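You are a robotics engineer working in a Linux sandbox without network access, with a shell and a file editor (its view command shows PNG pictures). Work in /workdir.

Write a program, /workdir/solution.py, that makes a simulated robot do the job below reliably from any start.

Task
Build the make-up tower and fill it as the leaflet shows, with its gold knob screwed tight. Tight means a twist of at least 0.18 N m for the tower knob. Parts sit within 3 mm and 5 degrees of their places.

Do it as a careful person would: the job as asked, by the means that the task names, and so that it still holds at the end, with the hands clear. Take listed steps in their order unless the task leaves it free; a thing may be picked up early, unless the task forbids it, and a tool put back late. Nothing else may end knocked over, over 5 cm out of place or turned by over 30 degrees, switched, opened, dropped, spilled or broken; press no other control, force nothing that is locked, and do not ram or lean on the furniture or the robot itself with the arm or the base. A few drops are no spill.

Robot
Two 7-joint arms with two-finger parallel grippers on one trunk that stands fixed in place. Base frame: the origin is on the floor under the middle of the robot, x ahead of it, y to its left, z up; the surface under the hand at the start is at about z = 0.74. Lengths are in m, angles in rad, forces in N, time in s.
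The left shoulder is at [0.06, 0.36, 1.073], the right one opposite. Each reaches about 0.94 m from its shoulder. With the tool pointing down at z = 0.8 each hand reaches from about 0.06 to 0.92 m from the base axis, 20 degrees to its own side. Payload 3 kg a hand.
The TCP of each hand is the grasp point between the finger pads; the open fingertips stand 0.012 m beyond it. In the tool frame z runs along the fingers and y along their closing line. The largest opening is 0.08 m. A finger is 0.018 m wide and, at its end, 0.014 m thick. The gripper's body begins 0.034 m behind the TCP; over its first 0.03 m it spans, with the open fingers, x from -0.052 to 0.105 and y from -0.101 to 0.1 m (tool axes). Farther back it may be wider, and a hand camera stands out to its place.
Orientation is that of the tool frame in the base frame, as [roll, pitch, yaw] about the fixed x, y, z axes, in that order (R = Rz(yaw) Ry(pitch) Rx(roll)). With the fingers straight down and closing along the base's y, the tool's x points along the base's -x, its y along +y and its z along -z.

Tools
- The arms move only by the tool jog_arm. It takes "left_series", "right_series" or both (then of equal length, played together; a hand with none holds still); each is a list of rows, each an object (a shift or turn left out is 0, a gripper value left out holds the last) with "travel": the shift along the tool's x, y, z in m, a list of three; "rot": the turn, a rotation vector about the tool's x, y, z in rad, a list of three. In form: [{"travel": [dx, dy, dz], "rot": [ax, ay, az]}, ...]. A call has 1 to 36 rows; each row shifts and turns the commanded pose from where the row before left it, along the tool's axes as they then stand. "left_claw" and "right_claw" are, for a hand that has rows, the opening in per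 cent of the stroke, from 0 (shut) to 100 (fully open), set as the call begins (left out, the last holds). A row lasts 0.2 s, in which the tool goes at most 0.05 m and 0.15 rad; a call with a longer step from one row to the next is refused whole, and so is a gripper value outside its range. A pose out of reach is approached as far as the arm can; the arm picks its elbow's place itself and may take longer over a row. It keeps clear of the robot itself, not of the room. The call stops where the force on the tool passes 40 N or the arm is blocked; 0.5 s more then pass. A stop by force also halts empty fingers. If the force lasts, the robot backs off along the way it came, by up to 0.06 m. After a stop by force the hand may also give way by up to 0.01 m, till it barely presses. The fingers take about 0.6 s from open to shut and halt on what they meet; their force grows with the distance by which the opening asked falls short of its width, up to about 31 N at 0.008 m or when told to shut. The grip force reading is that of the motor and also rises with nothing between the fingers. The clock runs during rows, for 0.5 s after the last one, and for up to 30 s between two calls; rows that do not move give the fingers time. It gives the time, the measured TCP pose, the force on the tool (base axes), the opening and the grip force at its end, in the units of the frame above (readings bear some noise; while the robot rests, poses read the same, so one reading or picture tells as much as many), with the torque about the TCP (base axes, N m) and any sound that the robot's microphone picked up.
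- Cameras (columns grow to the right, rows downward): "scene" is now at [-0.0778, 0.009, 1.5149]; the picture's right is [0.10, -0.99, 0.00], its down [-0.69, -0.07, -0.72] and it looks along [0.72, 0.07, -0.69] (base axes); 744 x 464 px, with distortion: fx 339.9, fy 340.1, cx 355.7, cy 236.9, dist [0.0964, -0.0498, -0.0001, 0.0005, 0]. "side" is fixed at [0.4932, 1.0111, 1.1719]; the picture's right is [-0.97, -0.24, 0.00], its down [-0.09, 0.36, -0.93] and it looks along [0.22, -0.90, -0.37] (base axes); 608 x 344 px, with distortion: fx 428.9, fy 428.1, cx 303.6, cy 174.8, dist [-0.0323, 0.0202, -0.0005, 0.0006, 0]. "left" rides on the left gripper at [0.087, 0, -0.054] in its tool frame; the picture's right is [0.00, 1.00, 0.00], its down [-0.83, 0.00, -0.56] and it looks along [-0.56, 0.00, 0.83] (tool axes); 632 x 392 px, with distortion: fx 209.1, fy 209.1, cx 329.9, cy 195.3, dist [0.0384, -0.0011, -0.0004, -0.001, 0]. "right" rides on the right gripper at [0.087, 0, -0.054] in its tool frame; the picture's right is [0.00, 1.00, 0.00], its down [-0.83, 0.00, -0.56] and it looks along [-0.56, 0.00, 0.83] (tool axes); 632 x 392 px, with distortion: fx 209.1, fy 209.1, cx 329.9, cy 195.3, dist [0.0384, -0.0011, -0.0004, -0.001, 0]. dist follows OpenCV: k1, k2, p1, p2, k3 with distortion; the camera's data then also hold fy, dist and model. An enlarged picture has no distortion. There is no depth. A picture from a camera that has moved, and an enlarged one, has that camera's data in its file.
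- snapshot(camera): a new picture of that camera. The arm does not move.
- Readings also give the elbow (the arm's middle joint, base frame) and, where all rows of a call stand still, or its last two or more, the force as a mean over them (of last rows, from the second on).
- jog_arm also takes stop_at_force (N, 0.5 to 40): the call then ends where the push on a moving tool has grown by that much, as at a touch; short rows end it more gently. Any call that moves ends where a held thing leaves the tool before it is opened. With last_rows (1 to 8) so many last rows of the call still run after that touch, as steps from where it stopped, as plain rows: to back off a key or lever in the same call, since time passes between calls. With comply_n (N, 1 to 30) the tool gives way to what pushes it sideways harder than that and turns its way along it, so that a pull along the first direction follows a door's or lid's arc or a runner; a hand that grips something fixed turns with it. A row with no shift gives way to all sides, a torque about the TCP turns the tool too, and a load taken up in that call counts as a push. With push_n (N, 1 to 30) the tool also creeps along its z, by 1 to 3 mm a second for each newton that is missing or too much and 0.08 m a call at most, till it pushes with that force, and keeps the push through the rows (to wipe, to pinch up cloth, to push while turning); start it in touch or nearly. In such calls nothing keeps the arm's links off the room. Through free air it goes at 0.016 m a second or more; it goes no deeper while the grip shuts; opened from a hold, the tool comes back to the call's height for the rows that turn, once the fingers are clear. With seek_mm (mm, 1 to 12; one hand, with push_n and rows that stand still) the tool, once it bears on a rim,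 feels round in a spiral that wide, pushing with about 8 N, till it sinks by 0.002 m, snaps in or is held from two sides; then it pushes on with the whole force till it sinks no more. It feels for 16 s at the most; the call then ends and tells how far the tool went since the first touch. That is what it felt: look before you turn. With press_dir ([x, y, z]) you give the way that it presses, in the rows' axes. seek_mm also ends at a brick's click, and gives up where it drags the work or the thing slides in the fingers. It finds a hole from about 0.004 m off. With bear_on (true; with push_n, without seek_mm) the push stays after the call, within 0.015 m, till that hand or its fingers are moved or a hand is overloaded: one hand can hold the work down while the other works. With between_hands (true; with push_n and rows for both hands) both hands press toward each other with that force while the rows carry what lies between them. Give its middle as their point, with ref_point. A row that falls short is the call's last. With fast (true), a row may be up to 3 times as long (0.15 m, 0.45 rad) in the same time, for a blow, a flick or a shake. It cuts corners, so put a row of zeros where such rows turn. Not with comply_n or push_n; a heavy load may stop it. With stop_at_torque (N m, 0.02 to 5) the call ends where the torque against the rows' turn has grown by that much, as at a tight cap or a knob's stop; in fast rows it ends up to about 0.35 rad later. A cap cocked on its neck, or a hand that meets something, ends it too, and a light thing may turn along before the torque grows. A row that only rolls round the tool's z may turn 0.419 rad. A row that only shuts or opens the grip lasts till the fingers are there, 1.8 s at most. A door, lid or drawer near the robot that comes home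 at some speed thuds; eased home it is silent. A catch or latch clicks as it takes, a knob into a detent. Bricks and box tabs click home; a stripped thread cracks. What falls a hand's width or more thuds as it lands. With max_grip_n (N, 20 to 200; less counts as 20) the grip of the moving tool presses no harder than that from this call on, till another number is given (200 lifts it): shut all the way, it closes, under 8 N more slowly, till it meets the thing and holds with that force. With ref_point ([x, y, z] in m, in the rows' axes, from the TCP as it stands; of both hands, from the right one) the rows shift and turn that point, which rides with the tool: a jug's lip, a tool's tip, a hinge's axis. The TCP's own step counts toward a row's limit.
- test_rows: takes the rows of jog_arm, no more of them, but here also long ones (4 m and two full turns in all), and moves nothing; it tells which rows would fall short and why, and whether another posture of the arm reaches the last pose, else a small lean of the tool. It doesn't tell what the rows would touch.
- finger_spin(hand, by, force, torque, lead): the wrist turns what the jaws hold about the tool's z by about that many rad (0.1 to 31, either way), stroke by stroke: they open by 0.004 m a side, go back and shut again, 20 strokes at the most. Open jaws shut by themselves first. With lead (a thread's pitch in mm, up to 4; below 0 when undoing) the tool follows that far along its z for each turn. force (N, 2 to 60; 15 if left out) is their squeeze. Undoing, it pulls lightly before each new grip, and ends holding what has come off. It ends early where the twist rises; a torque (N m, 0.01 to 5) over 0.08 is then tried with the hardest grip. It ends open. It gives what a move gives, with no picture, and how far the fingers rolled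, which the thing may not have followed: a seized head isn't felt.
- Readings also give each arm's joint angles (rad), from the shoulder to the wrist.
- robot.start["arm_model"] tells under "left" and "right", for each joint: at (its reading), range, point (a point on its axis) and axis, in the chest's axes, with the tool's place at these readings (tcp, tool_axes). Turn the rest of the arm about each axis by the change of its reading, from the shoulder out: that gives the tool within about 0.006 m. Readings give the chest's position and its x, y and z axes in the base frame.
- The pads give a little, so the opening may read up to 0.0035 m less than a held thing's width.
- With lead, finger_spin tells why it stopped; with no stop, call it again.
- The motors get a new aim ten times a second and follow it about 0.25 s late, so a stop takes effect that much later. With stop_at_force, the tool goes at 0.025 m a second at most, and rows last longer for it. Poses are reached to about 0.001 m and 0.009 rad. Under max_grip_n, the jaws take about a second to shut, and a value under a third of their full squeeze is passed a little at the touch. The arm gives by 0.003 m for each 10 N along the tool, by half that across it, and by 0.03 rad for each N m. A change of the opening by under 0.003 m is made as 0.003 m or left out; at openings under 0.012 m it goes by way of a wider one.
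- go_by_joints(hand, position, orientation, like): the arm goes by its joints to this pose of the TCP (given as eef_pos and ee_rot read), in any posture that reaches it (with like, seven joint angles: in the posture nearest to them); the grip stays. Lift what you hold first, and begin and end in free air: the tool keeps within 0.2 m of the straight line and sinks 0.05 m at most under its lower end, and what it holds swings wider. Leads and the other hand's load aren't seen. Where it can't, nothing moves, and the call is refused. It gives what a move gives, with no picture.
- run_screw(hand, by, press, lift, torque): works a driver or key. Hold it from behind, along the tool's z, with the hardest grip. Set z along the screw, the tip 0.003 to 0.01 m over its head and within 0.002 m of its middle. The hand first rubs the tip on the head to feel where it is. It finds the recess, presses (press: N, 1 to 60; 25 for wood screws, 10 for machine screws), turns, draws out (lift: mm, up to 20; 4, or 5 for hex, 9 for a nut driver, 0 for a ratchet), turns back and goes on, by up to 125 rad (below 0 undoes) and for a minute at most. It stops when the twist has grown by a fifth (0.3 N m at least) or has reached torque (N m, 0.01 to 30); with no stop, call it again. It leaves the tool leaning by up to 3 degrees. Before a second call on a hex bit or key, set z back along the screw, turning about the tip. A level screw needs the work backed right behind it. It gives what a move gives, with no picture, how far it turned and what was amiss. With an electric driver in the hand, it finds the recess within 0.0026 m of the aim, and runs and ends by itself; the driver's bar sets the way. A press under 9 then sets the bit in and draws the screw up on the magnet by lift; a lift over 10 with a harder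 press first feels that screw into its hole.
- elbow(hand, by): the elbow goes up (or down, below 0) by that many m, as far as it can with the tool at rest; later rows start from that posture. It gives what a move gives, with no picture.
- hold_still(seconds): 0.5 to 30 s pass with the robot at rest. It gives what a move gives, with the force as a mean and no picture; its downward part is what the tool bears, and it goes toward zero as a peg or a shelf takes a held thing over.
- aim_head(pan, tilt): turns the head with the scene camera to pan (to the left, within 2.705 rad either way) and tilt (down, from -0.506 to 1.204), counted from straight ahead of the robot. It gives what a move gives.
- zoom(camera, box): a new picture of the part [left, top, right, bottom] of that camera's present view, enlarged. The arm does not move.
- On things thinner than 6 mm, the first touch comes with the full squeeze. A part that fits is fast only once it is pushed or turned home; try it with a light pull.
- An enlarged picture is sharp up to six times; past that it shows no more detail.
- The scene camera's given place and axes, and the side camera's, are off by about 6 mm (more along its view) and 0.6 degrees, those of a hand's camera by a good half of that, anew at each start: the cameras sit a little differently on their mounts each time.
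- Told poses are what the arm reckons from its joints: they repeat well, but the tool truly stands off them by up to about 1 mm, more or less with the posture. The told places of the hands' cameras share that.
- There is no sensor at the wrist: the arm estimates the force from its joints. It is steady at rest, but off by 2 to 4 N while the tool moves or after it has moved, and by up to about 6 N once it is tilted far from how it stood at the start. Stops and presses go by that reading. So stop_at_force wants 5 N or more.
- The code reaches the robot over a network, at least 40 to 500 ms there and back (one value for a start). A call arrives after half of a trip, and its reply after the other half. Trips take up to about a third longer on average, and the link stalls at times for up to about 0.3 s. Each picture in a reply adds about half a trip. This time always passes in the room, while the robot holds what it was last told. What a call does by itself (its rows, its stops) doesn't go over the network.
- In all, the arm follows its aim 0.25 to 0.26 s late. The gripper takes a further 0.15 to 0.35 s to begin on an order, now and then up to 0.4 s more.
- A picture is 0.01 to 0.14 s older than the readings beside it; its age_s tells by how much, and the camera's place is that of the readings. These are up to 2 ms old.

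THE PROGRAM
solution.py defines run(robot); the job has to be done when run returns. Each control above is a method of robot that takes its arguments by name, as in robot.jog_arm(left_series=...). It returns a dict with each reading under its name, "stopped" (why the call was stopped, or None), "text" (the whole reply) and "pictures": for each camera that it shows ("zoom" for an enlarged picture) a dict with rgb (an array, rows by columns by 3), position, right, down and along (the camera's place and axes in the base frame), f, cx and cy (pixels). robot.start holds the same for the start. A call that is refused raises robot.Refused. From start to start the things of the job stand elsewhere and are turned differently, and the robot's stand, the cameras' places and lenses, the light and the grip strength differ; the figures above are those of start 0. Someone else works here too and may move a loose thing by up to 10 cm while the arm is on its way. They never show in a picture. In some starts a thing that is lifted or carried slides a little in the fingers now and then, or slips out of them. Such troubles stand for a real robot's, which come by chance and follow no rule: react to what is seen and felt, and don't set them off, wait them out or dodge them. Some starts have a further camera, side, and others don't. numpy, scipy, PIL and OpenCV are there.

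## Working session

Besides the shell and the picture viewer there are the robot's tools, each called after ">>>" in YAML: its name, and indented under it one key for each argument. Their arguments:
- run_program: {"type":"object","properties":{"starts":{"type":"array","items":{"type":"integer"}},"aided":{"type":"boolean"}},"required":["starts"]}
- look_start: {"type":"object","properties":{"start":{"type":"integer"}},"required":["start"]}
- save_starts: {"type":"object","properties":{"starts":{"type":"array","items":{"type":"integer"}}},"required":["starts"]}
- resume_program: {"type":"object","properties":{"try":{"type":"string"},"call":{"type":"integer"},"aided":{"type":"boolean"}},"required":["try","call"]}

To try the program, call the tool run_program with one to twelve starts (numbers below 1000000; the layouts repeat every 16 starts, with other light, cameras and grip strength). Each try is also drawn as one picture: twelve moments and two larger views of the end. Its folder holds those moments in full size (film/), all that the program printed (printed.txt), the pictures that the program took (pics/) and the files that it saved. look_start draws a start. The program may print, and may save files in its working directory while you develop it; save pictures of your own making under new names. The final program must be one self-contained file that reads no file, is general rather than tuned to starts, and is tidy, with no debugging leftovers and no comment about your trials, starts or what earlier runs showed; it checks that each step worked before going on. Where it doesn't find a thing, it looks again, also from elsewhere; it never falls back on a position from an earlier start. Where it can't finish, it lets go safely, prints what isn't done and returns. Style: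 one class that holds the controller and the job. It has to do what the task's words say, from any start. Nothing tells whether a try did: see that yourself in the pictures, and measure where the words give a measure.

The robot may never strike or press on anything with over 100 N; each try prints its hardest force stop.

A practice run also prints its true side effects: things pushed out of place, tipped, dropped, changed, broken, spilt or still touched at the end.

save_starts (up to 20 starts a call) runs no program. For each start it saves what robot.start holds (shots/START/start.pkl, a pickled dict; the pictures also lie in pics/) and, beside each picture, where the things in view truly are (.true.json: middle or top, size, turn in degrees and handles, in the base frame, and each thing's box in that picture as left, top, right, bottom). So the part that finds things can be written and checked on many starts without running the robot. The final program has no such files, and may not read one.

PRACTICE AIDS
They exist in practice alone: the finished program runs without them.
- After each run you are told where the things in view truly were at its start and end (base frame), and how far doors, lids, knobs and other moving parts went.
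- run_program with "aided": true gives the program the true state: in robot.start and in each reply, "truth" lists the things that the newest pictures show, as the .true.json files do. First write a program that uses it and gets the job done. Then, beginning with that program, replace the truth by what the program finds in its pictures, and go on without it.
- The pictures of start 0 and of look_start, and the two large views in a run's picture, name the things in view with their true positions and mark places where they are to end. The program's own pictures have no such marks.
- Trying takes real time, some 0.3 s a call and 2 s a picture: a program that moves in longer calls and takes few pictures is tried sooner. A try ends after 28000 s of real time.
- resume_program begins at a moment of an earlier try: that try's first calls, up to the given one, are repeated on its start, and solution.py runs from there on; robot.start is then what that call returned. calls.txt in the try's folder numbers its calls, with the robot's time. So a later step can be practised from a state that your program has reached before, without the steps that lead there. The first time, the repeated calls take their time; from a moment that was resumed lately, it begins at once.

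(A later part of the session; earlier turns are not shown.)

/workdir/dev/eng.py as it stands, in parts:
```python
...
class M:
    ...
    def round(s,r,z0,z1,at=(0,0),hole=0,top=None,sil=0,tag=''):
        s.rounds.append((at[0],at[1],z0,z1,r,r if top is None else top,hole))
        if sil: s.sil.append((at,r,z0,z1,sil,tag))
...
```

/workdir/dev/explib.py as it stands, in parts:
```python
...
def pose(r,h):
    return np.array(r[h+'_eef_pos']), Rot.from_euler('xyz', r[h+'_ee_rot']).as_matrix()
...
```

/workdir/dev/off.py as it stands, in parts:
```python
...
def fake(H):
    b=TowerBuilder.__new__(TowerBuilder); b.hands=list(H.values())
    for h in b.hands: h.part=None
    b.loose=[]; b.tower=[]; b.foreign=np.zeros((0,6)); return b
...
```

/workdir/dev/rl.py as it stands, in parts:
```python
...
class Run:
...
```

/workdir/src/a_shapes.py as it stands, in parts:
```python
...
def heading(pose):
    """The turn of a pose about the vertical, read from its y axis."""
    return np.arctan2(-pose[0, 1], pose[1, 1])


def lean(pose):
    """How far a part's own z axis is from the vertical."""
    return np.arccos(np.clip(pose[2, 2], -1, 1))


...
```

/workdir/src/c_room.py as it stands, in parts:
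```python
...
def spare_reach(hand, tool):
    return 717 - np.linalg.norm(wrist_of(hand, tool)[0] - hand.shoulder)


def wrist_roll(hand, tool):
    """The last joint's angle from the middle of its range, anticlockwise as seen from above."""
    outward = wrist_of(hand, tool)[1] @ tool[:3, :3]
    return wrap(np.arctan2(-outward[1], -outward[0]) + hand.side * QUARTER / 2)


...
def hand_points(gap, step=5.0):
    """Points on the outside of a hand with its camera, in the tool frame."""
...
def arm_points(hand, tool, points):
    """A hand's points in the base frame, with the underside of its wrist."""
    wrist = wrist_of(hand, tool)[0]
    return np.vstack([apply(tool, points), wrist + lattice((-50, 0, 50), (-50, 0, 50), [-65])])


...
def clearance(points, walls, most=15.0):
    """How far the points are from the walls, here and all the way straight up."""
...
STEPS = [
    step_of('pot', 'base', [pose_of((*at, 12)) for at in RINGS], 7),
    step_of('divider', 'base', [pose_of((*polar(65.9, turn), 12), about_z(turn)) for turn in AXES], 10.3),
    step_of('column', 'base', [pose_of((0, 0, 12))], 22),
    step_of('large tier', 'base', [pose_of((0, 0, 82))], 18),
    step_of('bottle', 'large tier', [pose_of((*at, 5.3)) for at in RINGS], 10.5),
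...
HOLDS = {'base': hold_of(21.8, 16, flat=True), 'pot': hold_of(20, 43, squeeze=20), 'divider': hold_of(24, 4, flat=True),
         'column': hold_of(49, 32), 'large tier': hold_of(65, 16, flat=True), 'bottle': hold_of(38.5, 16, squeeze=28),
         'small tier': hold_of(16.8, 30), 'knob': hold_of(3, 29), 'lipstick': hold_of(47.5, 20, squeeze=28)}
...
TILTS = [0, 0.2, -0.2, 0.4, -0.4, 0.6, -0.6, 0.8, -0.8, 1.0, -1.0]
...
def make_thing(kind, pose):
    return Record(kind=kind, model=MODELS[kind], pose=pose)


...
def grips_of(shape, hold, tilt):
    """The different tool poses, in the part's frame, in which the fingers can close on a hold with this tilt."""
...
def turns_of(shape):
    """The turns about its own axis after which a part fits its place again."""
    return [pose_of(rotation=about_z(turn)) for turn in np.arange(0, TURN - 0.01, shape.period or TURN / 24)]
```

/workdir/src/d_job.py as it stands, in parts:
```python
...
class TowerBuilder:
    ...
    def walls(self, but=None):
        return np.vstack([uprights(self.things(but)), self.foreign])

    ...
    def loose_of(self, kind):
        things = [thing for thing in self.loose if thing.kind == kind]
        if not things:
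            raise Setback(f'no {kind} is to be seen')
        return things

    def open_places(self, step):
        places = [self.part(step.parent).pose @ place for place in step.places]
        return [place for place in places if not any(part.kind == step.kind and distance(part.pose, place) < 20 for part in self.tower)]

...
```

```bash
cd /workdir && sed -n 330,600p src/d_job.py; cat dev/devlog.py dev/dg.py dev/rl.py dev/off.py dev/sub.py dev/lib.py
```

```text
                        costs = [awkwardness(hand, pose @ grip, points, walls) for pose in poses]
                        cost, chosen = cost + min(costs), chosen + [poses[np.argmin(costs)]]
                if puts and cost < best.cost:
                    best = Record(cost=cost, thing=thing, hand=hand, hold=hold, grip=grip, take=chosen[0], put=chosen[1])
        return best

    def in_the_way_of(self, thing, goals):
        """The loose parts that keep the hands from taking a thing to one of the goals."""
        movable = [other for other in self.loose if other is not thing and other.kind not in ('rack', 'divider')]
        movable.sort(key=lambda other: min(distance(other.pose, pose) for pose in [thing.pose, *goals]))
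        for count in range(1, 5):
            plan = self.plan(thing, goals, ignored=movable[:count])
            if plan.cost < np.inf:
                points = [arm_points(plan.hand, pose @ plan.grip, hand_points(plan.hold.opening)) for pose in (plan.take, plan.put)]
                return [other for other in movable[:count] if clearance(np.vstack(points), uprights([other])) < 2.5]
        return []

    def table_room(self):
        """For each cell of the map, how far it is from the table's edge and from foreign things."""
        cells = np.pad(self.free_cells, 1).astype(np.uint8)
        return cv2.distanceTransform(cells, cv2.DIST_L2, 5)[1:-1, 1:-1].ravel() * MAP_STEP

    def free_spots(self, thing, keep_clear=()):
        """Poses on the table, the nearest first, where a thing can stand well apart from all else."""
        spots = MAP_CELLS[self.table_room() > thing.model.radius + 45]
        spots = spots[(spots[:, :2] // MAP_STEP % 4 == 0).all(1)]
        gaps = sideways_gaps(spots, np.vstack([self.walls(thing), *keep_clear])).min(1) - thing.model.radius
        spots, gaps = spots[gaps > 25], gaps[gaps > 25]
        farness = np.min([np.linalg.norm((spots - hand.shoulder)[:, :2], axis=1) for hand in self.hands], axis=0)
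        costs = np.linalg.norm(spots - thing.pose[:3, 3], axis=1) + 5 * np.maximum(0, 70 - gaps) + 5 * np.maximum(0, farness - 740)
        return [pose_of(spot) for spot in spots[np.argsort(costs)[:4]]]

    def choose_work_place(self, base):
        """Where both hands reach all of the tower and the least has to be put aside. Gives that too."""
        spots = MAP_CELLS[self.table_room() > base.model.radius + 10]
        others = self.things(base)
        gaps = np.array([sideways_gaps(spots, uprights([thing])).min(1) for thing in others]) - base.model.radius
        farness = np.max([np.linalg.norm((spots - hand.shoulder)[:, :2], axis=1) for hand in self.hands], axis=0)
        trouble = np.array([{'rack': 1000, 'large tier': 3}.get(thing.kind, 1) for thing in others])
        costs = np.maximum(0, farness - 715) / 22 + trouble @ (gaps < 22) + 0.004 * np.maximum(0, 60 - gaps).sum(0)
        best = costs.argmin()
        return pose_of(spots[best]), [thing for thing, gap in zip(others, gaps[:, best]) if gap < 22]

    # -------------------------------------------------------------- taking and placing

    def pick(self, plan):
        """Takes a thing as planned and measures how it sits in the fingers."""
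        hand, thing, grip = plan.hand, plan.thing, plan.grip
        DEV.plan(self, plan)  #DEV
        thing.pose, hand.hold, opening = plan.take, plan.hold, plan.hold.opening
        self.make_way_for(hand)
        views = []
        if thing.kind == 'divider':
            sides = [thing.pose @ grip @ pose_of((0, aside, 0)) for aside in (-70, 70)]
            self.travel(hand, max(sides, key=lambda side: spare_reach(hand, side)), opening)
            views.append(self.look_at(hand, thing))
        self.travel(hand, thing.pose @ grip, opening)
        self.check_surroundings(hand, thing.pose[:3, 3])
        self.refit(thing, [*views, self.look_at(hand, thing)], STANDING)
        self.lower(hand, thing.pose @ grip)
        self.refit(thing, [*views, self.look_at(hand, thing)], STANDING_STILL, (3, 2, 1.2, 0.7, 0.5))
        if distance(hand.tool, thing.pose @ grip) > 1:
            self.move(hand, [thing.pose @ grip], 5)
        self.set_opening(hand, 0, max_grip_n=plan.hold.squeeze)
        if not -3.8 < hand.gap - plan.hold.width < 1.5:
            raise Setback(f'the fingers did not close on the {thing.kind}')
        self.loose.remove(thing)
        hand.part, hand.grip = thing, centred(plan.hold, inverse(hand.tool) @ thing.pose)

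    def follow_grip(self, hand, view):
        """Allows for any slide of the held part in the fingers. A divider shows only its edge, which tells too little."""
        part = hand.part
        part.pose = hand.tool @ hand.grip
        frame = pose_of(hand.tool[:3, 3], about_z(heading(hand.tool)))
        freedom = np.array(HELD) * [1, 1, 1, 1, 1, part.model.period > 0]
        fit, slid = (fit_edges(part.model, part.pose, [view], self.things(), freedom, reaches, frame)
                     for reaches in ((1.2, 0.7, 0.5), (10, 5, 2, 1.2, 0.7, 0.5, 0.5)))
        DEV.fit(self, 'grip', part, [view], slid, frame); DEV.say('    near', fit.support, 'moved', apparent_move(view, part.model, part.pose, slid.pose))  #DEV
        if part.kind == 'divider':
            return
        if max(fit.support, slid.support) < 0.4:
            raise Setback(f'the {part.kind} does not sit in the fingers as it should')
        if slid.support > fit.support + 0.05 and apparent_move(view, part.model, part.pose, slid.pose) > 1:
            hand.grip = inverse(hand.tool) @ slid.pose
            DEV.say('  SLID', part.kind)  #DEV

    def bring(self, hand, goal, depth, guide=None):
        """Brings the held part to just above its place, which moves with the guide. Gives the place."""
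        kind = hand.part.kind
        self.travel(hand, goal @ inverse(hand.grip))
        self.check_surroundings(hand, goal[:3, 3])
        if guide:
            goal = self.follow_tower(guide, goal, self.look_at(hand, guide), STANDING_HIGH)
        self.follow_grip(hand, self.look(hand, apply(hand.tool @ hand.grip, MODELS[kind].hull)))
        self.lower(hand, shifted(goal, UP * (depth + 3)) @ inverse(hand.grip))
        return self.aim(hand, goal, depth, guide)

    def aim(self, hand, goal, depth, guide):
        """Looks at the held part and its place together and lines them up. Gives the place."""
        points = apply(hand.tool @ hand.grip, hand.part.model.hull)
        if guide:
            edges = apply(guide.pose, guide.model.edges[:, :3])
            points = np.vstack([points, edges[np.linalg.norm((edges - goal[:3, 3])[:, :2], axis=1) < hand.part.model.radius + 45]])
        view = self.look(hand, points)
        self.follow_grip(hand, view)
        if guide:
            goal = self.follow_tower(guide, goal, view, STANDING_STILL, (2, 1.2, 0.7, 0.5))
        self.move(hand, [shifted(goal, UP * (depth + 3)) @ inverse(hand.grip)], 5)
        return goal

    def press(self, hand, goal, beyond=5.0, force=10):
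        """Lowers the held part till it bears. Gives how far it then stands above its place."""
        self.move(hand, [shifted(goal, -UP * beyond) @ inverse(hand.grip)], 2, stop_at_force=force)
        proud = (hand.tool @ hand.grip)[2, 3] - goal[2, 3]
        DEV.press(self, hand, goal)  #DEV
        if hand.tool[2, 3] > hand.aim[2, 3] + 1:
            self.move(hand, [shifted(hand.aim, UP * (hand.tool - hand.aim)[2, 3])])
        return proud

    def release(self, hand):
        """Lets go of the held part, which counts as loose until it is seen in its place."""
        part = hand.part
        part.pose = hand.tool @ hand.grip
        hand.part = None
        self.set_opening(hand, hand.hold.opening)
        self.loose.append(part)
        return part

    def put_on_table(self, hand, goal):
        self.bring(hand, goal, 0)
        self.press(hand, goal, 10)
        part = self.release(hand)
        self.travel(hand, hand.aim)
        part.pose = pose_of((*part.pose[:2, 3], TABLE_Z), about_z(heading(part.pose)))
        self.refit(part, [self.look_at(hand, part)], STANDING)

    def put_in_tower(self, hand, goal, step):
        guide = self.part(step.guide)
        goal = self.bring(hand, goal, step.depth, guide)
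        for _ in range(3):
            if self.press(hand, goal, {'knob': 12, 'bottle': 1.5, 'lipstick': 1.5}.get(step.kind, 4)) < 2:
                break
            self.move(hand, [shifted(goal, UP * (step.depth + 3)) @ inverse(hand.grip)], 10)
            goal = self.aim(hand, goal, step.depth, guide)
        else:
            raise Setback(f'the {step.kind} does not go into its place')
        if step.kind == 'knob':
            self.tighten(hand)
            goal = shifted(goal, -UP * 11)
        part = self.release(hand)
        self.travel(hand, hand.aim)
        part.pose = goal
        view = self.look_at(hand, part)
        self.refit(part, [view], SEATED, (2, 1.2, 0.7, 0.5))
        if step.kind == 'divider':
            part.pose = goal
        if distance(part.pose, goal) > 3.5 or lean(part.pose) > 0.07:
            raise Setback(f'the {step.kind} does not sit in its place')
        self.loose.pop()
        self.tower.append(part)

    def tighten(self, hand):
        for _ in range(4):
            self.note(self.robot.finger_spin(hand=hand.name, by=25, force=25, torque=KNOB_TORQUE, lead=KNOB_PITCH))
            hand.aim = hand.tool
            DEV.say('spin', hand.tool[:3, 3], hand.gap, self.reply['stopped'], self.reply['text'][:900].replace(chr(10),' | '))  #DEV
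            if 'twist' in self.reply['text'] or 'tight' in self.reply['text']:
                break

    # -------------------------------------------------------------- the leaflet's steps

    def put_aside(self, thing, keep_clear=()):
        """Stands a thing on a free spot within easy reach. Tells whether there was a way to."""
        plan = self.plan(thing, self.free_spots(thing, keep_clear), fetching=True)
        if plan.cost < np.inf:
            self.pick(plan)
            self.put_on_table(plan.hand, plan.put)
        return plan.cost < np.inf

    def put_down(self, hand):
        """Stands the held part on a free spot, from where it is taken anew."""
        part, points, walls = hand.part, hand_points(hand.hold.opening), self.walls()
        part.pose = hand.tool @ hand.grip
        goals = [spot @ pose_of(rotation=about_z(turn)) for spot in self.free_spots(part) for turn in cell_centres(0, TURN, 0.25)]
        self.make_way_for(hand)
        self.put_on_table(hand, min(goals, key=lambda goal: awkwardness(hand, goal @ inverse(hand.grip), points, walls)))

    def prepare(self, things, goals):
        """A plan that takes one of the things to one of the goals; first moves what makes that impossible."""
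        for _ in range(4):
            plan = min((self.plan(thing, goals) for thing in things), key=lambda plan: plan.cost)
            if plan.cost < np.inf:
                return plan
            keep_clear = [np.array([[*pose[:2, 3], *pose[:2, 3], 130, TABLE_Z] for pose in (things[0].pose, *goals)])]
            if not any(self.put_aside(thing, keep_clear) for thing in [*self.in_the_way_of(things[0], goals), things[0]]):
                if not any(self.put_aside(thing, keep_clear) for thing in self.in_the_way_of(things[0], self.free_spots(things[0]))):
                    break
        raise Setback(f'there is no way to take the {things[0].kind} to its place')

    def set_base(self):
        """Clears a work place and stands the base there."""
        base = self.loose_of('base')[0]
        place, in_the_way = self.choose_work_place(base)
        DEV.say('work place', place[:3, 3], [thing.kind for thing in in_the_way])  #DEV
        for thing in in_the_way:
            if not self.put_aside(thing, [uprights([make_thing('base', place)])]):
                raise Setback(f'the {thing.kind} cannot be put aside')
        plan = self.prepare([base], [place])
        self.pick(plan)
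        self.put_on_table(plan.hand, plan.put)
        self.tower.append(self.loose.pop())

    def loose_of(self, kind):
        things = [thing for thing in self.loose if thing.kind == kind]
        if not things:
            raise Setback(f'no {kind} is to be seen')
        return things

    def open_places(self, step):
        places = [self.part(step.parent).pose @ place for place in step.places]
        return [place for place in places if not any(part.kind == step.kind and distance(part.pose, place) < 20 for part in self.tower)]

    def add(self, step):
        """Puts one more part of a step into the tower."""
        plan = self.prepare(self.loose_of(step.kind), self.open_places(step))
        self.pick(plan)
        self.put_in_tower(plan.hand, plan.put, step)

    def work(self):
        if not all(hand.calibrated for hand in self.hands):
            self.calibrate()
        self.survey()
        for hand in self.hands:
            if hand.part:
                self.put_down(hand)
        if not self.tower:
            self.set_base()
        for step in STEPS:
            while self.open_places(step):
                self.add(step)

    def recover(self):
        for hand in self.hands:
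            if not hand.part and hand.gap < FULL_OPENING - 5:
                self.set_opening(hand, min(FULL_OPENING, hand.gap + 9))

    def build(self):
        for _ in range(MOST_SETBACKS):
            try:
                self.work()
                break
            except Setback as setback:
                print(f'Setback: {setback}.')
                if DEV.setback(self, setback): break  #DEV
                self.recover()
        for hand in self.hands:
            self.go_to_station(hand, PARKED)


def run(robot):
    DEV.begin(robot)  #DEV
    TowerBuilder(robot).build()


import pickle, time, atexit
class Dev:
    def __init__(s): s.log=[]; s.t=0; s.n=0; s.calls=0; s.stop=True; s.lines=[]
    def begin(s,robot):
        np.set_printoptions(suppress=True,linewidth=200,precision=2)
        s.f=open('log.txt','w'); s.pk=open('fits.pkl','wb'); s.t0=time.time()
        for name in ('jog_arm','zoom','hold_still','finger_spin','test_rows'):
            def wrapped(fn=getattr(robot,name),**kw):
                s.calls+=1; r=fn(**kw); s.t=r.get('time',s.t) or s.t
                if 'zoom' in r.get('pictures',{}): r['pictures']['zoom']['call']=s.calls
                return r
            setattr(robot,name,wrapped)
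    def say(s,*a):
        print(f'[{s.calls} {s.t:.0f}'+(f' real {time.time()-s.t0:.0f}]' if a[0]=='PICK' else ']'),*[f'{x:.2f}' if isinstance(x,float) else x for x in a],file=s.f); s.f.flush()
    def dump(s,**d): pickle.dump(dict(d,call=s.calls),s.pk); s.pk.flush()
    def view(s,v): return dict(hand=v.hand.name,tool=v.tool,gap=v.gap,mount=v.hand.mount,focal=v.focal,centre=v.centre,call=v.call,colour=v.hand.table_colour)
    def jog(s,b,hand,goal,n,opt):
        e=inverse(goal)@hand.tool
        s.say('  jog',hand.name[0],n,goal[:3,3].round(),'err',(hand.tool-goal)[:3,3],(1000*vector_of(e[:3,:3])).round(),'F',np.array(b.reply[hand.name+'_force']),'gap',hand.gap,{k[-4:]:round(v,1) for k,v in opt.items()},b.reply['stopped'] or '')
    def fit(s,b,tag,thing,views,fit,frame=None):
        R=(frame if frame is not None else pose_of(rotation=about_z(heading(views[-1].tool))))[:3,:3]
        s.say(' ',tag,thing.kind,'d',(fit.pose-thing.pose)[:3,3]@R,(1000*vector_of(fit.pose[:3,:3]@thing.pose[:3,:3].T)@R).round(),'z',fit.pose[2,3],'sup',float(fit.support),fit.count)
        s.dump(tag=tag,kind=thing.kind,before=thing.pose,pose=fit.pose,support=fit.support,views=[s.view(v) for v in views],others=[(t.kind,t.pose) for t in b.in_sight(thing)])
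    def around(s,thing,score):
        if score<0.15: s.say('  around',thing.kind,thing.pose[:2,3].round(),float(score))
    def adopt(s,kind,fits,likely,last):
        if likely:
            b=max(likely,key=lambda f:f.colour+f.support); s.lines.append(f'{kind[:3]}{b.colour*100:.0f}/{b.support*100:.0f}'); fits=[f for f in fits if f is not b]
        if fits and (last or not likely):
            b=max(fits,key=lambda f:f.colour+f.support); s.lines.append(f'({"" if likely else kind[:3]}{b.colour*100:.0f}/{b.support*100:.0f})')
    def survey(s,b,views):
        s.say('survey',' '.join(s.lines),'missing',b.missing()); s.lines=[]
        s.dump(tag='survey',views=[s.view(v) for v in views],loose=[(t.kind,t.pose) for t in b.loose],tower=[(t.kind,t.pose) for t in b.tower])
    def map(s,b,table,foreign): s.dump(tag='map',table=table,foreign=foreign)
    def plan(s,b,p):
        s.say('PICK',p.thing.kind,p.hand.name,p.take[:3,3].round(),'->',p.put[:3,3].round(),'cost',float(p.cost),'tilt',float(np.arccos(np.clip(-p.grip[2,2],-1,1))),'yaws',float(heading(p.take@p.grip)),float(heading(p.put@p.grip)))
    def press(s,b,hand,goal):
        now=hand.tool@hand.grip; R=about_z(heading(hand.tool))
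        s.say(' PRESS',hand.part.kind,(now-goal)[:3,3]@R,(1000*vector_of(now[:3,:3]@goal[:3,:3].T)@R).round(),'F',np.array(b.reply[hand.name+'_force'])@R)
    def setback(s,b,e):
        s.say('SETBACK',e); s.dump(tag='state',loose=[(t.kind,t.pose) for t in b.loose],tower=[(t.kind,t.pose) for t in b.tower],foreign=b.foreign,free=b.free_cells,hands=[(h.tool,h.part and h.part.kind,h.grip) for h in b.hands]); s.n+=1; return s.n>DEV_SETBACKS
DEV=Dev(); DEV_SETBACKS=0
_make_view=make_view
def make_view(picture,hand):
    v=_make_view(picture,hand); v.call=picture.get('call'); return v
import sys,glob,re
for d in sorted(glob.glob(f'/workdir/runs/{sys.argv[1]}*')):
    L=open(d+'/log.txt').read().splitlines(); out=[]
    for i,l in enumerate(L):
        c=l[1:].split()[0]
        if ' PICK ' in l: m=re.search(r'PICK (\w+)( tier)? (\w).*tilt (\S+)',l); out.append(f' {m[1][:3]}{m[3].upper()}'+(f'~{float(m[4]):.1f}' if float(m[4])>.05 else ''))
        elif ' PRESS ' in l:
            z=float(re.search(r'PRESS [a-z ]+\[([^\]]*)\]',l)[1].split()[2]); out.append(f'({z:.1f})' if abs(z)>.8 else '.')
        elif 'SLID' in l: out.append(f'<SLID@{c}>')
        elif 'SETBACK' in l: out.append('\n    '+re.sub(' +',' ',L[i-1])[:130]+'\n  !'+l[:140]+'\n')
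        elif ' survey ' in l and not l.endswith('{}'): out.append(' ?'+l[l.index('missing')+8:].replace("'",''))
        elif '] spin' in l or '] NOTE' in l: out.append('\n    '+l[:int(sys.argv[2]) if len(sys.argv)>2 else 200]+'\n')
    print(d.split('/')[-1],''.join(out))
exec(open('/workdir/dev/off.py').read())
import glob,json,os
from PIL import Image
class Run:
    def __init__(s,name):
        s.d=glob.glob(f'/workdir/runs/{name}')[0]; s.L=[]; f=open(s.d+'/fits.pkl','rb')
        while True:
            try: s.L.append(pickle.load(f))
            except Exception: break
        calls=[l.split() for l in open(s.d+'/calls.txt')]; z=[int(c[0]) for c in calls if c and c[0].isdigit() and 'zoom' in c]
        pics=sorted(glob.glob(s.d+'/pics/*_zoom.png'),key=lambda p:int(os.path.basename(p).split('_')[0])); s.pic=dict(zip(z,pics)); s.H=newhands()
    def view(s,d):
        h=s.H[d['hand']]; h.mount=d['mount']; h.table_colour=d['colour']; h.tool=d['tool']; h.gap=d['gap']; rgb=np.array(Image.open(s.pic[d['call']]).convert('RGB'))
        v=make_view(dict(rgb=rgb,f=d['focal'],cx=d['centre'][0]+.5,cy=d['centre'][1]+.5,call=d['call']),h); v.rgb=rgb; return v
    def at(s,call,tag=None): return [e for e in s.L if e['call']==call and tag in(None,e['tag'])][0]
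    def show(s,e,i=-1,r=16):
        v=s.view(e['views'][i]); t=make_thing(e['kind'],e['pose']); im=v.rgb.copy()
        P,T,sg=edge_samples(v,t.model,t.pose,[make_thing(*o) for o in e['others']])
        if len(P)>3:
            for u,h in zip(project(v,P)[0],edge_equations(v,P,T,sg,0.5)[3]): cv2.circle(im,tuple(np.round(u*16).astype(int)),r,(0,200,255) if h else (255,0,0),-1,cv2.LINE_AA,4)
        return im
exec(open('/workdir/dev/lib.py').read())
exec(compile(open('/workdir/src/d_job.py').read(),'d_job','exec'))
exec(open('/workdir/dev/devlog.py').read())
DEV.f=sys.stdout; DEV.dump=lambda **d:None
def fake(H):
    b=TowerBuilder.__new__(TowerBuilder); b.hands=list(H.values())
    for h in b.hands: h.part=None
    b.loose=[]; b.tower=[]; b.foreign=np.zeros((0,6)); return b
def mapimg(table,foreign,things):
    im=np.zeros((*MAP_SHAPE,3),np.uint8); im[table]=(90,140,90); im[foreign]=(255,60,60); im=cv2.resize(im,None,fx=2,fy=2,interpolation=0)
    for t in things:
        for w in uprights([t]):
            p=lambda x,y:(int((y+800)/2.5),int((x-450)/2.5)); cv2.line(im,p(*w[:2]),p(*w[2:4]),(255,255,255),max(1,int(w[4]/1.25)))
    return im[::-1,::-1].copy()
def sub(p,a,b,n=1):
    s=open(p).read(); assert a in s,(p,a); open(p,'w').write(s.replace(a,b,n))
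def cut(p,a,b,new):
    s=open(p).read(); i=s.index(a); j=s.index(b,i) if b else len(s); open(p,'w').write(s[:i]+new+s[j:])
A,B,C,D=[f'/workdir/src/{f}.py' for f in ('a_shapes','b_vision','c_room','d_job')]
import sys, pickle, time
sys.path.insert(0,'/workdir/dev')
for f in ('a_shapes','b_vision','c_room'): exec(compile(open(f'/workdir/src/{f}.py').read(),f,'exec'))
from data import load
from vm import mont
np.set_printoptions(suppress=True,linewidth=170,precision=3)
KIND={'tower base':'base','cream pot':'pot','divider':'divider','tower column':'column','large tier':'large tier','small tier':'small tier','serum bottle':'bottle','black lipstick':'lipstick'}
MOUNT=pose_of((86.4,0,-52.6),np.array([[0,1,0],[-0.8268,0,-0.5625],[-0.5625,0,0.8268]]).T)
def newhands(): return {h:Record(name=h,side=sd,shoulder=np.array([60,360*sd,1073.]),mount=MOUNT,told_mount=MOUNT,table_colour=None) for h,sd in(('left',1),('right',-1))}
def toolpose(r,h): return pose_of(np.array(r[h+'_eef_pos'])*1000,Rotation.from_euler('xyz',r[h+'_ee_rot']).as_matrix())
def mk(d,H):
    h=d['cam']; H[h].tool=toolpose(d['r'],h); H[h].gap=d['r'][h+'_finger_gap']*1000; v=make_view(d,H[h]); v.rgb=d['rgb']; v.tag=d['tag']; return v
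def truth_things(T):
    out=[]
    for t in T:
        k=KIND[t['name']]; c=np.array(t['centre'])*1000
        out.append(Record(kind=k,model=MODELS[k],pose=pose_of([c[0],c[1],748 if k=='divider' else 740],about_z(np.radians(t['yaw'])))))
    return out
def overlay(v,things,fingers=False,r=14):
    im=np.clip(v.image,0,255).astype(np.uint8).copy() if not hasattr(v,'rgb') else v.rgb.copy()
    S=[edge_samples(v,t.model,t.pose,[o for o in things if o is not t]) for t in things]
    if fingers: S.append(finger_edges(v))
    for P,T,s in S:
        if len(P)<4: continue
        hit=edge_equations(v,P,T,s,0.5)[3]
        for u,h in zip(project(v,P)[0],hit): cv2.circle(im,tuple(np.round(u*16).astype(int)),r,(0,200,255) if h else (255,0,0),-1,cv2.LINE_AA,4)
    return im
def setup(s,tags=('survey',)):
    V,T=load(s); H=newhands(); M=pickle.load(open('/workdir/dev/mounts.pkl','rb'))[s]; views=[]
    for h in H:
        H[h].mount=M[h][0]; vs=[mk(d,H) for d in V if d['cam']==h]
        for v in vs: v.tool=shifted(v.tool,-M[h][1])
        H[h].table_colour=table_colour([v for v in vs if v.tag=='survey']); views+=[v for v in vs if v.tag in tags]
    return H,views,truth_things(T)
def all_rows(view,shape,pose):
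    eye=apply(inverse(pose),camera_of(view)[:3,3]); rows=[shape.edges]
    for solid in shape.solids:
        if solid.outline:
            toward=eye[:2]-solid.at; spread=np.arccos(min(1,solid.radius/max(np.hypot(*toward),1e-6)))
            for side in(-spread,spread):
                x,y=solid.at+polar(solid.radius,np.arctan2(toward[1],toward[0])+side); rows.append(line((x,y,solid.z0),(x,y,solid.z1),count=8))
    for *centre, radius in shape.shoulders:
        rows += [line((x, -1.5, z), (x, 1.5, z)) for x, z in grazing_points(np.array(centre), radius, eye[::2])]
    return np.vstack(rows)
_circle=circle
def fitdims(build,dims,obs,sig=1.0,free=(3,3,.2,.001,.001,.05),reaches=(2,1.5,1.2,1,.7,.7,.5,.5),fixed=(),kin=0.15,quiet=False):
    """obs: list of [pose,views,others]"""
    global circle
    def circle(radius,z,at=(0,0),sign=0):
        a=cell_centres(0,TURN,TURN/48); one=np.ones((48,1)); return np.hstack([polar(radius,a)+at,z*one,polar(1,a+QUARTER),0*one,sign*one])
    names=list(dims); nd=len(names); nv=sum(len(o[1]) for o in obs)
    x0=np.r_[list(dims.values()),np.zeros(6*len(obs)+3*nv)]; x=x0.copy(); S=1/np.r_[[1e-4 if n in fixed else sig for n in names],np.tile(free,len(obs)),np.full(3*nv,kin)]**2
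    for reach in reaches:
        mk_=lambda y:build(Record(**dict(zip(names,y)))); m=mk_(x[:nd]); ms=[mk_(x[:nd]+0.01*np.eye(nd)[k]) for k in range(nd)]
        A=np.diag(S); b=-S*(x-x0); j=nd+6*len(obs); hits=[]; out=[]
        for i,(p0,views,others) in enumerate(obs):
            for v in views:
                p=shifted(twisted(p0,x[nd+6*i:nd+6*i+6]),x[j:j+3]); rows=all_rows(v,m,p); P=apply(p,rows[:,:3]); ok=visible(v,P,[(m.solids,p),*in_front(v,m,p,others)])
                if ok.sum()>3:
                    g,off,w,hit=edge_equations(v,P[ok],rows[ok,3:6]@p[:3,:3].T,rows[ok,6],reach); J=np.zeros((ok.sum(),len(x)))
                    for k in range(nd): J[:,k]=(g*(apply(p,all_rows(v,ms[k],p)[ok,:3])-P[ok])).sum(1)/0.01
                    J[:,nd+6*i:nd+6*i+6]=twist_rows(g,P[ok],p); J[:,j:j+3]=g; A+=J.T@(J*w[:,None]); b+=J.T@(w*off); hits+=list(hit); out.append((v,Record(model=m,pose=p)))
                j+=3
        x=x+np.linalg.solve(A,b)
    sd=np.sqrt(np.diag(np.linalg.inv(A))); circle=_circle
    if not quiet: print(' '.join(f'{n}={a:.2f}({e:.2f})' for n,a,e in zip(names,x,sd)),'support',np.mean(hits).round(2),'dz',x[nd+2:nd+6*len(obs):6].round(2)[:8])
    return dict(zip(names,x)),out
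```

```bash
cd /workdir && ls runs && python dev/dg.py 016 60 && grep -n -B8 -A3 "SETBACK" runs/016_start7/log.txt | cut -c1-220
```

```text
002_start0
003_start0
004_start0
005_start0
006_start15
007_start16
007_start17
007_start18
007_start19
008_start20
008_start21
008_start22
008_start23
008_start24
008_start25
008_start26
008_start27
008_start28
008_start29
008_start30
008_start31
009_start29
010_start4
010_start9
011_start20
011_start36
011_start4
012_start4
012_start9
013_start9
014_start0
014_start1
014_start2
014_start3
014_start5
014_start8
015_start0
015_start1
015_start2
015_start3
015_start5
015_start8
016_start3
016_start5
016_start6
016_start7
016_start3  potL. botR. basR. potL. potR. potL. potL. divL. divL(1.2) divL. divL. colR. larL~0.2. botR. botR. botR. botR. smaR. knoR(-3.0)
    [488 750] spin [671.81  -6.67 931.76] 42.60 None time: 749.9

    [489 812] spin [671.21  -7.27 929.06] 42.60 None time: 812.5

    [490 849] spin [671.01  -6.77 928.56] 43.00 the twist at the
 lipR. lipR. lipR. lipR(-0.9)
016_start5  basR. potL. potL. potL~0.4. potL~0.4. divL(1.6) divL. divL. divL. colR. larL. botR(-0.8) botR. botR. botR~0.2. smaR~0.2
    [401 546] around small tier [ 844. -253.] -0.28
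  ![401 546] SETBACK a small tier has been moved
 smaR~0.2(0.9) lipR. knoR(-2.8)
    [472 700] spin [657.69  -2.95 934.8 ] 44.20 None time: 700.0

    [473 763] spin [655.99  -3.95 932.2 ] 44.20 None time: 762.6

    [474 799] spin [655.89  -3.55 933.  ] 44.50 the twist at the
 lipR. lipR<SLID@515>. lipR. lipR~0.6.
016_start6  potL~0.2
    [54 116] around pot [599. 266.] -0.26
  ![54 116] SETBACK a pot has been moved
. lipL. basL
    [103 204] refit base d [-0.25 -0.37 -0.3 ] [ 4. 0. -1.] z 739.25 sup 0.26 425
  ![103 204] SETBACK the base is not where it was
 ?{lipstick: 1} ?{lipstick: 1} basL. potL. potL. potL~0.2.
    [222 465] refit pot d [-0.51 0.06 0.3 ] [-2. -5. 0.] z 752.40 sup 0.95 104
  ![222 465] SETBACK there is no way to take the pot to its place
 potL. divL. divL. divL~0.2. divL~0.2. colR~0.6. larL(0.8) botR(-0.9) botR. botR. botR. smaR~0.6. knoR(-2.5)
    [538 1091] spin [662.7   27.21 932.18] 43.50 None time: 1091

    [539 1154] spin [662.4   27.61 928.88] 42.40 None time: 1154

    [540 1191] spin [662.4   27.61 928.28] 42.60 the twist at th
 lipR. lipR. lipL. lipR~0.2.
016_start7  colL. basL. potL. potL. potL. potL. divL. divL. divL. divL(0.9) colL. larL~0.8. botR. botR. botR. botR~0.2. smaR~0.6. knoR(-1.6)
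    [460 793] spin [662.51  92.86 933.11] 44.30 None time: 793.2

    [461 859] spin [663.41  93.46 929.81] 44.30 None time: 858.9

    [462 897] spin [663.21  93.06 929.31] 43.70 the twist at the
 lipR
    [475 916] jog r 14 [ 663. 58. 1011.] err [ 48.12 -242.02 -125.87] [ -3. 3. 531.] F [-1.3 1.3 -1.2] gap 5.90 {} stopped in row 6 (r
  ![475 916] SETBACK the lipstick has slipped out of the fingers
 ?{lipstick: 1} ?{lipstick: 1} ?{lipstick: 1} ?{lipstick: 1} lipR. lipR. lipR
    [564 1119] jog r 12 [ 782. -298. 879.] err [-140.76 -159.41 -8.16] [ -1. 5. 263.] F [-0.8 0.3 -1.3] gap 6.50 {} stopped in row 5 (
  ![564 1119] SETBACK the lipstick has slipped out of the fingers
 ?{lipstick: 1} ?{lipstick: 1} ?{lipstick: 1} ?{lipstick: 1} lipR. lipR
    [636 1277] jog r 10 [ 622. -158. 802.] err [-0.16 -0.02 34.47] [ 2. 1. -3.] F [ 0.2 -0.6 -0.7] gap 12.70 {'orce': 9} stopped in ro
  ![636 1277] SETBACK the lipstick has slipped out of the fingers
 ?{lipstick: 1} ?{lipstick: 1} ?{lipstick: 1} ?{lipstick: 1} lipR~0.2. lipR. lipR. lipR.
    [758 1554] refit lipstick d [ 0.06 0.51 -0.44] [-1. -0. -0.] z 739.56 sup 0.96 130
  ![758 1554] SETBACK there is no way to take the lipstick to its place

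451-[466 902 real 1171] PICK lipstick right [ 713. -193.  740.] -> [664.  58. 888.] cost 0.16 tilt 0.00 yaws 1.05 1.59
452-[467 906]   jog r 11 [ 713. -193.  834.] err [ 0.28 -0.35  0.39] [-1. -3.  3.] F [0.4 2.7 0.4] gap 28.90 {'claw': 36.2} 
453-[469 907]   around lipstick [744. -46.] 0.00
454-[470 907]   refit lipstick d [ 0.34  0.27 -0.48] [ 1. -0.  0.] z 739.82 sup 0.97 130
455-[471 911]   jog r 6 [ 713. -193.  799.] err [ 0.11 -0.24  0.59] [ 1. -1.  3.] F [0.7 0.7 0.5] gap 28.90 {'orce': 9} 
456-[473 912]   refit lipstick d [-0.01  0.22  0.04] [0. 0. 0.] z 739.86 sup 0.97 126
457-[474 914]   jog r 1 [ 713. -193.  799.] err [ 0.11 -0.24  0.59] [-1. -1.  1.] F [0.5 0.6 0.6] gap 20.00 {'ip_n': 28, 'claw': 0.0} 
458-[475 916]   jog r 14 [ 663.   58. 1011.] err [  48.12 -242.02 -125.87] [ -3.   3. 531.] F [-1.3  1.3 -1.2] gap 5.90 {} stopped in row 6 (right hand): the held thing left the tool; the commanded pose is now the measur
459:[475 916] SETBACK the lipstick has slipped out of the fingers
460-[476 917]   jog r 1 [ 711. -184.  886.] err [0.1 0.  0. ] [-1.  0.  1.] F [-0.4 -0.2  0.8] gap 15.10 {'claw': 18.6} 
461-[477 920]   jog r 10 [ 580. -300. 1120.] err [ 0.11 -0.04  0.21] [-6.  3.  4.] F [-0.4  0.7 -0.2] gap 79.90 {'claw': 100.0} 
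462-[478 922]   jog l 7 [ 580.  300. 1120.] err [ 0.3  -0.1   0.15] [-0.  2. -2.] F [-3.3 -0.3 -1.3] gap 79.90 {'claw': 100.0} 
--
514-[555 1091]   refit lipstick d [-0.97  0.44 -0.5 ] [-1. -0.  0.] z 739.50 sup 0.95 131
515-[555 1091 real 1407] PICK lipstick right [ 642. -457.  740.] -> [ 782. -298.  740.] cost 0.00 tilt 0.00 yaws 0.52 0.79
516-[556 1110]   jog r 1 [ 642. -457.  834.] err [-0.32 -0.03 -0.43] [ 1. -2. -1.] F [1.1 0.  0.1] gap 28.90 {'claw': 36.2} 
517-[559 1111]   refit lipstick d [ 0.2   0.08 -0.06] [-0. -0.  0.] z 739.45 sup 0.94 130
518-[560 1114]   jog r 6 [ 642. -457.  799.] err [-0.43  0.09 -0.14] [ 1. -1. -1.] F [-0.8  0.7  1.5] gap 28.90 {'orce': 9} 
519-[562 1116]   refit lipstick d [-0.01 -0.02  0.5 ] [-0. -0.  0.] z 739.95 sup 0.95 126
520-[563 1118]   jog r 1 [ 642. -457.  799.] err [-0.62  0.1  -0.24] [ 1. -1. -1.] F [-0.6  1.1  1.4] gap 19.70 {'ip_n': 28, 'claw': 0.0} 
521-[564 1119]   jog r 12 [ 782. -298.  879.] err [-140.76 -159.41   -8.16] [ -1.   5. 263.] F [-0.8  0.3 -1.3] gap 6.50 {} stopped in row 5 (right hand): the held thing left the tool; the commanded pose is now the measu
522:[564 1119] SETBACK the lipstick has slipped out of the fingers
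523-[565 1120]   jog r 1 [ 641. -457.  871.] err [ 0.  -0.1 -0.3] [-0.  1.  0.] F [ 0.1 -0.9 -1.4] gap 15.90 {'claw': 19.4} 
524-[566 1123]   jog r 9 [ 580. -300. 1120.] err [-0.19  0.36  0.41] [ 4. -4.  4.] F [ 1.6  1.1 -1.4] gap 79.90 {'claw': 100.0} 
525-[567 1125]   jog l 7 [ 580.  300. 1120.] err [ 0.6  -0.2   0.15] [ 0.  3. -2.] F [-1.6  0.2 -1.2] gap 79.90 {'claw': 100.0} 
--
563-[627 1262]   refit lipstick d [ 0.04  0.05 -0.02] [ 0. -0.  0.] z 739.56 sup 0.97 131
564-[628 1265]   jog r 6 [ 782. -297.  799.] err [-0.13  0.13  0.15] [ 6. -1. -0.] F [ 0.3  0.  -0.5] gap 29.70 {'orce': 9} 
565-[630 1267]   refit lipstick d [ 0.1  -0.24  0.42] [-1.  0. -0.] z 739.97 sup 0.96 126
566-[631 1269]   jog r 1 [ 782. -297.  799.] err [-0.23  0.03  0.15] [ 5. -1. -0.] F [ 0.   0.  -0.3] gap 19.70 {'ip_n': 28, 'claw': 0.0} 
567-[632 1272]   jog r 12 [ 622. -158.  879.] err [-0.96 -1.02 -0.43] [ 4.  1. -3.] F [-0.3 -0.8  0.4] gap 19.70 {} 
568-[635 1273]   grip lipstick d [-0.03  0.16  0.07] [ 3. -0. -0.] z 819.64 sup 0.96 112
569-[635 1273]     near 0.96 moved 0.16
570-[636 1277]   jog r 10 [ 622. -158.  802.] err [-0.16 -0.02 34.47] [ 2.  1. -3.] F [ 0.2 -0.6 -0.7] gap 12.70 {'orce': 9} stopped in row 6 (right hand): the held thing left the tool; the commanded pose is now the meas
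571:[636 1277] SETBACK the lipstick has slipped out of the fingers
572-[637 1278]   jog r 1 [ 622. -158.  837.] err [-0.1  0.2 -0.2] [2. 0. 0.] F [-1.1  1.7  0.5] gap 21.90 {'claw': 27.1} 
573-[638 1281]   jog r 10 [ 580. -300. 1120.] err [0.11 0.36 0.31] [ 1. -3. -1.] F [-0.9 -1.1 -0.8] gap 79.90 {'claw': 100.0} 
574-[639 1284]   jog l 7 [ 580.  300. 1120.] err [ 0.    1.2  -0.45] [ 4.  4. -2.] F [-1.9 -2.2 -1.1] gap 79.90 {'claw': 100.0} 
--
658-[752 1546]   grip lipstick d [-0.01  0.35  0.09] [ 6. -0. -0.] z 742.80 sup 0.94 112
659-[752 1546]     near 0.94 moved 0.35
660-[753 1547]   jog r 1 [ 603. -457.  802.] err [ 0.27  0.64 -0.19] [-2.  3. -5.] F [-3.1  1.3  0.8] gap 20.00 {} 
661-[754 1549]   jog r 9 [ 603. -457.  789.] err [0.37 0.24 9.91] [ 1.  1. -3.] F [ 0.1  0.6 -0.1] gap 20.00 {'orce': 10} stopped in row 7 (right hand): the force on the tool changed by as much as was asked; the commande
662-[754 1549]  PRESS lipstick [ 0.37 -0.01 -0.09] [-1.  1.  3.] F [ 0.39  0.47 -0.1 ]
663-[755 1551]   jog r 1 [ 603. -457.  799.] err [0. 0. 0.] [ 0. -0.  0.] F [0.1 0.9 0.2] gap 28.90 {'claw': 36.2} 
664-[756 1553]   jog r 5 [ 603. -457.  834.] err [-0.2   0.2  -0.22] [-1.  0. -2.] F [-0.7  0.6 -0.3] gap 28.90 {} 
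665-[758 1554]   refit lipstick d [ 0.06  0.51 -0.44] [-1. -0. -0.] z 739.56 sup 0.96 130
666:[758 1554] SETBACK there is no way to take the lipstick to its place
667-[759 1558]   jog r 10 [ 450. -480. 1150.] err [-0.89 -0.54 -0.89] [-1.  2. -4.] F [ 0.7  0.2 -0.9] gap 79.90 {'claw': 100.0} 
```

```bash
cd /workdir && cat runs/016_start7/printed.txt | tail -30; ls runs/016_start7; grep -h "spin" runs/016_start3/log.txt | cut -c1-1100
```

```text
Setback: the lipstick has slipped out of the fingers.
Setback: the lipstick has slipped out of the fingers.
Setback: the lipstick has slipped out of the fingers.
Setback: there is no way to take the lipstick to its place.
calls.txt
film
film.png
fits.pkl
log.txt
pics
printed.txt
solution.py
[488 750] spin [671.81  -6.67 931.76] 42.60 None time: 749.9 | left_eef_pos: [0.4498, 0.48, 1.1506] | left_ee_rot: [-3.14, -0.004, 3.14] | left_force: [-1.5, 1.5, 1.0] | left_mean force: [-1.54, 1.51, 0.99] | left_moment: [-0.06, -0.11, -0.04] | left_finger_gap: 0.08 | left_gripper_force: 0.0 | left_joint angles: [-0.773, -0.518, 0.398, 2.337, 0.201, 1.297, -0.48] | left_elbow: [0.0179, 0.2741, 1.385] | right_eef_pos: [0.672, -0.0066, 0.9318] | right_ee_rot: [3.141, 0.002, 1.819] | right_force: [0.4, 0.1, 1.3] | right_mean force: [0.46, 0.14, 1.25] | right_moment: [-0.18, 0.03, -0.02] | right_finger_gap: 0.0426 | right_gripper_force: 0.1 | right_joint angles: [0.63, 0.632, -0.133, 1.524, 0.093, 0.993, 1.796] | right_elbow: [0.2699, -0.2201, 1.28] | chest position: [0.0001, 0.0001, 1.073] | chest axes: [[1.0, 0.0, 0.0], [0.0, 1.0, 0.0], [0.0, 0.0, 1.0]] | head pan, tilt: [-0.082, 0.789] | fingers rolled: 18.326 | strokes: 7
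[489 812] spin [671.21  -7.27 929.06] 42.60 None time: 812.5 | left_eef_pos: [0.4498, 0.48, 1.1506] | left_ee_rot: [-3.14, -0.004, 3.14] | left_force: [-2.9, 0.0, 0.9] | left_mean force: [-2.86, 0.07, 0.9] | left_moment: [0.05, -0.18, 0.06] | left_finger_gap: 0.08 | left_gripper_force: 0.0 | left_joint angles: [-0.77, -0.518, 0.396, 2.337, 0.201, 1.297, -0.48] | left_elbow: [0.0171, 0.2741, 1.385] | right_eef_pos: [0.6714, -0.0072, 0.9291] | right_ee_rot: [3.135, -0.014, 1.814] | right_force: [1.1, -0.4, 0.8] | right_mean force: [1.36, -0.27, 0.64] | right_moment: [-0.1, 0.08, -0.11] | right_finger_gap: 0.0426 | right_gripper_force: 0.1 | right_joint angles: [0.634, 0.628, -0.14, 1.541, 0.113, 0.97, 1.785] | right_elbow: [0.2699, -0.22, 1.281] | chest position: [0.0001, 0.0001, 1.073] | chest axes: [[1.0, 0.0, 0.0], [0.0, 1.0, 0.0], [0.0, 0.0, 1.0]] | head pan, tilt: [-0.082, 0.789] | fingers rolled: 15.708 | strokes: 6
[490 849] spin [671.01  -6.77 928.56] 43.00 the twist at the wrist rose to the torque asked for time: 848.9 | left_eef_pos: [0.4498, 0.48, 1.1506] | left_ee_rot: [-3.14, -0.004, 3.14] | left_force: [-1.6, -1.8, 0.2] | left_mean force: [-1.62, -1.75, 0.12] | left_moment: [0.2, 0.0, -0.11] | left_finger_gap: 0.08 | left_gripper_force: 0.0 | left_joint angles: [-0.77, -0.518, 0.394, 2.337, 0.199, 1.297, -0.478] | left_elbow: [0.0171, 0.2741, 1.385] | right_eef_pos: [0.6712, -0.0067, 0.9286] | right_ee_rot: [-3.134, 0.01, -1.602] | right_force: [0.6, 0.2, -0.3] | right_mean force: [0.79, 0.36, -0.23] | right_moment: [-0.32, 0.05, -0.1] | right_finger_gap: 0.043 | right_gripper_force: 0.0 | right_joint angles: [0.244, 0.654, 0.346, 1.538, -0.244, 0.983, -0.88] | right_elbow: [0.299, -0.271, 1.277] | chest position: [0.0001, 0.0001, 1.073] | chest axes: [[1.0,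 0.0, 0.0], [0.0, 1.0, 0.0], [0.0, 0.0, 1.0]] | head pan, tilt: [-0.082, 0.789] | fingers rolled: 4.084 | strokes: 4 | stopped: the twist at the wrist rose to the torque asked fo
```

```bash
cd /workdir && cat > dev/t10.py <<'E'
exec(open('/workdir/dev/rl.py').read())
def state(name,i=-1):
    r=Run(name); e=[e for e in r.L if e['tag']=='state'][i]; b=fake(r.H)
    b.loose=[make_thing(*t) for t in e['loose']]; b.tower=[make_thing(*t) for t in e['tower']]; b.foreign=e['foreign']; b.free_cells=e['free']
    return r,b
if __name__=='__main__':
  for name,kind,i in (('016_start7','lipstick',-1),('016_start6','pot',-1),('015_start3','divider',0)):
    try: r,b=state(name,i)
    except Exception as ex: print(name,ex); continue
    print(name)
    for t in b.tower: print('  ',t.kind,t.pose[:3,3],round(np.degrees(heading(t.pose)),1),round(lean(t.pose),3))
    step=[s for s in STEPS if s.kind==kind][0]; goals=b.open_places(step); th=b.loose_of(kind)[0]; walls=b.walls(th); hold=HOLDS[kind]; pts=hand_points(hold.opening)
    print('loose',[(t.kind,t.pose[:3,3].round()) for t in b.loose])
    for g in goals:
        best=[]
        for hand in b.hands:
            for tilt in TILTS[:7]:
                for grip in grips_of(th.model,hold,tilt):
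                    for turn in turns_of(th.model):
                        tool=g@turn@grip
                        best.append((round(min(clearance(arm_points(hand,tool,pts),walls),99),1),round(spare_reach(hand,tool)),round(wrist_roll(hand,tool),1),hand.name,tilt,round(heading(tool),2)))
        print(g[:3,3],sorted(best)[::-1][:3])
E
python dev/t10.py
```

```text
016_start7
   base [663.094  93.051 738.74 ] -88.7 0.01
   pot [708.703 140.785 750.819] -58.7 0.008
   pot [617.104  46.075 750.372] -73.7 0.013
   pot [615.515 139.083 750.202] -73.7 0.006
   pot [710.581  48.28  751.576] -73.7 0.004
   divider [664.433  27.22  751.045] -88.7 0.01
   divider [661.529 158.987 750.434] -88.7 0.01
   divider [728.862  94.558 751.353] 1.3 0.01
   divider [597.1    91.649 750.125] 1.3 0.01
   column [663.5    92.827 751.11 ] -89.3 0.009
   large tier [662.846  92.561 820.415] -88.6 0.005
   bottle [710.165  46.758 825.794] 1.4 0.01
   bottle [614.409 138.238 825.372] 91.4 0.015
   bottle [617.024  45.182 825.155] 46.4 0.011
   bottle [707.644 140.86  825.997] 1.4 0.011
   small tier [662.847  92.535 882.984] 1.4 0.008
   knob [662.571  91.912 915.145] 76.4 0.015
loose [('rack', array([654., 517., 740.])), ('lipstick', array([ 623., -157.,  740.])), ('lipstick', array([ 587., -245.,  740.])), ('lipstick', array([ 603., -457.,  740.]))]
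[697.398  93.359 888.247] [(np.float64(-9.2), 181, np.float64(1.3), 'left', 0.4, np.float64(0.02)), (np.float64(-9.2), 173, np.float64(1.9), 'left', 0.6, np.float64(0.55)), (np.float64(-9.2), 155, np.float64(-1.3), 'left', -0.4, np.float64(-2.59))]
[661.975 127.116 888.043] [(np.float64(-6.2), 194, np.float64(2.6), 'left', -0.6, np.float64(1.59)), (np.float64(-6.2), -55, np.float64(0.1), 'right', -0.6, np.float64(1.59)), (np.float64(-8.5), 155, np.float64(-0.1), 'left', 0, np.float64(-1.28))]
[628.22   91.693 887.72 ] [(np.float64(-8.9), 238, np.float64(-3.0), 'left', -0.4, np.float64(2.12)), (np.float64(-8.9), 135, np.float64(-2.9), 'left', 0.2, np.float64(2.12)), (np.float64(-8.9), 80, np.float64(0.7), 'right', 0.2, np.float64(2.12))]
[663.643  57.936 887.924] [(np.float64(-8.9), 126, np.float64(0.2), 'left', 0, np.float64(-1.02)), (np.float64(-8.9), 68, np.float64(-2.4), 'right', 0, np.float64(-1.02)), (np.float64(-9.0), 110, np.float64(-2.8), 'right', -0.4, np.float64(-1.55))]
016_start6
   base [662.595  27.775 740.339] -90.1 0.004
   pot [709.193  74.913 752.18 ] -75.1 0.011
   pot [615.585 -17.251 754.156] -75.1 0.035
   pot [709.132 -18.511 752.395] -75.1 0.003
loose [('large tier', array([845., 313., 740.])), ('small tier', array([ 894., -137.,  739.])), ('rack', array([648., 516., 741.])), ('divider', array([658., 501., 749.])), ('divider', array([676., 471., 749.])), ('divider', array([620., 560., 749.])), ('divider', array([639., 530., 749.])), ('column', array([ 927., -265.,  740.])), ('pot', array([622., 183., 740.])), ('lipstick', array([ 868., -298.,  740.])), ('lipstick', array([ 599., -280.,  740.])), ('lipstick', array([ 796., -261.,  740.])), ('lipstick', array([622., 363., 741.])), ('bottle', array([ 601., -117.,  740.])), ('bottle', array([ 713., -222.,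  740.])), ('bottle', array([ 721., -109.,  740.])), ('bottle', array([ 778., -200.,  740.])), ('knob', array([ 685., -303.,  740.]))]
[616.03   74.486 752.579] [(np.float64(5.8), 207, np.float64(0.4), 'left', 0.2, np.float64(-0.79)), (np.float64(5.8), 207, np.float64(-2.7), 'left', -0.2, np.float64(2.35)), (np.float64(5.8), 197, np.float64(3.0), 'left', -0.2, np.float64(1.83))]
015_start3 list index out of range
```

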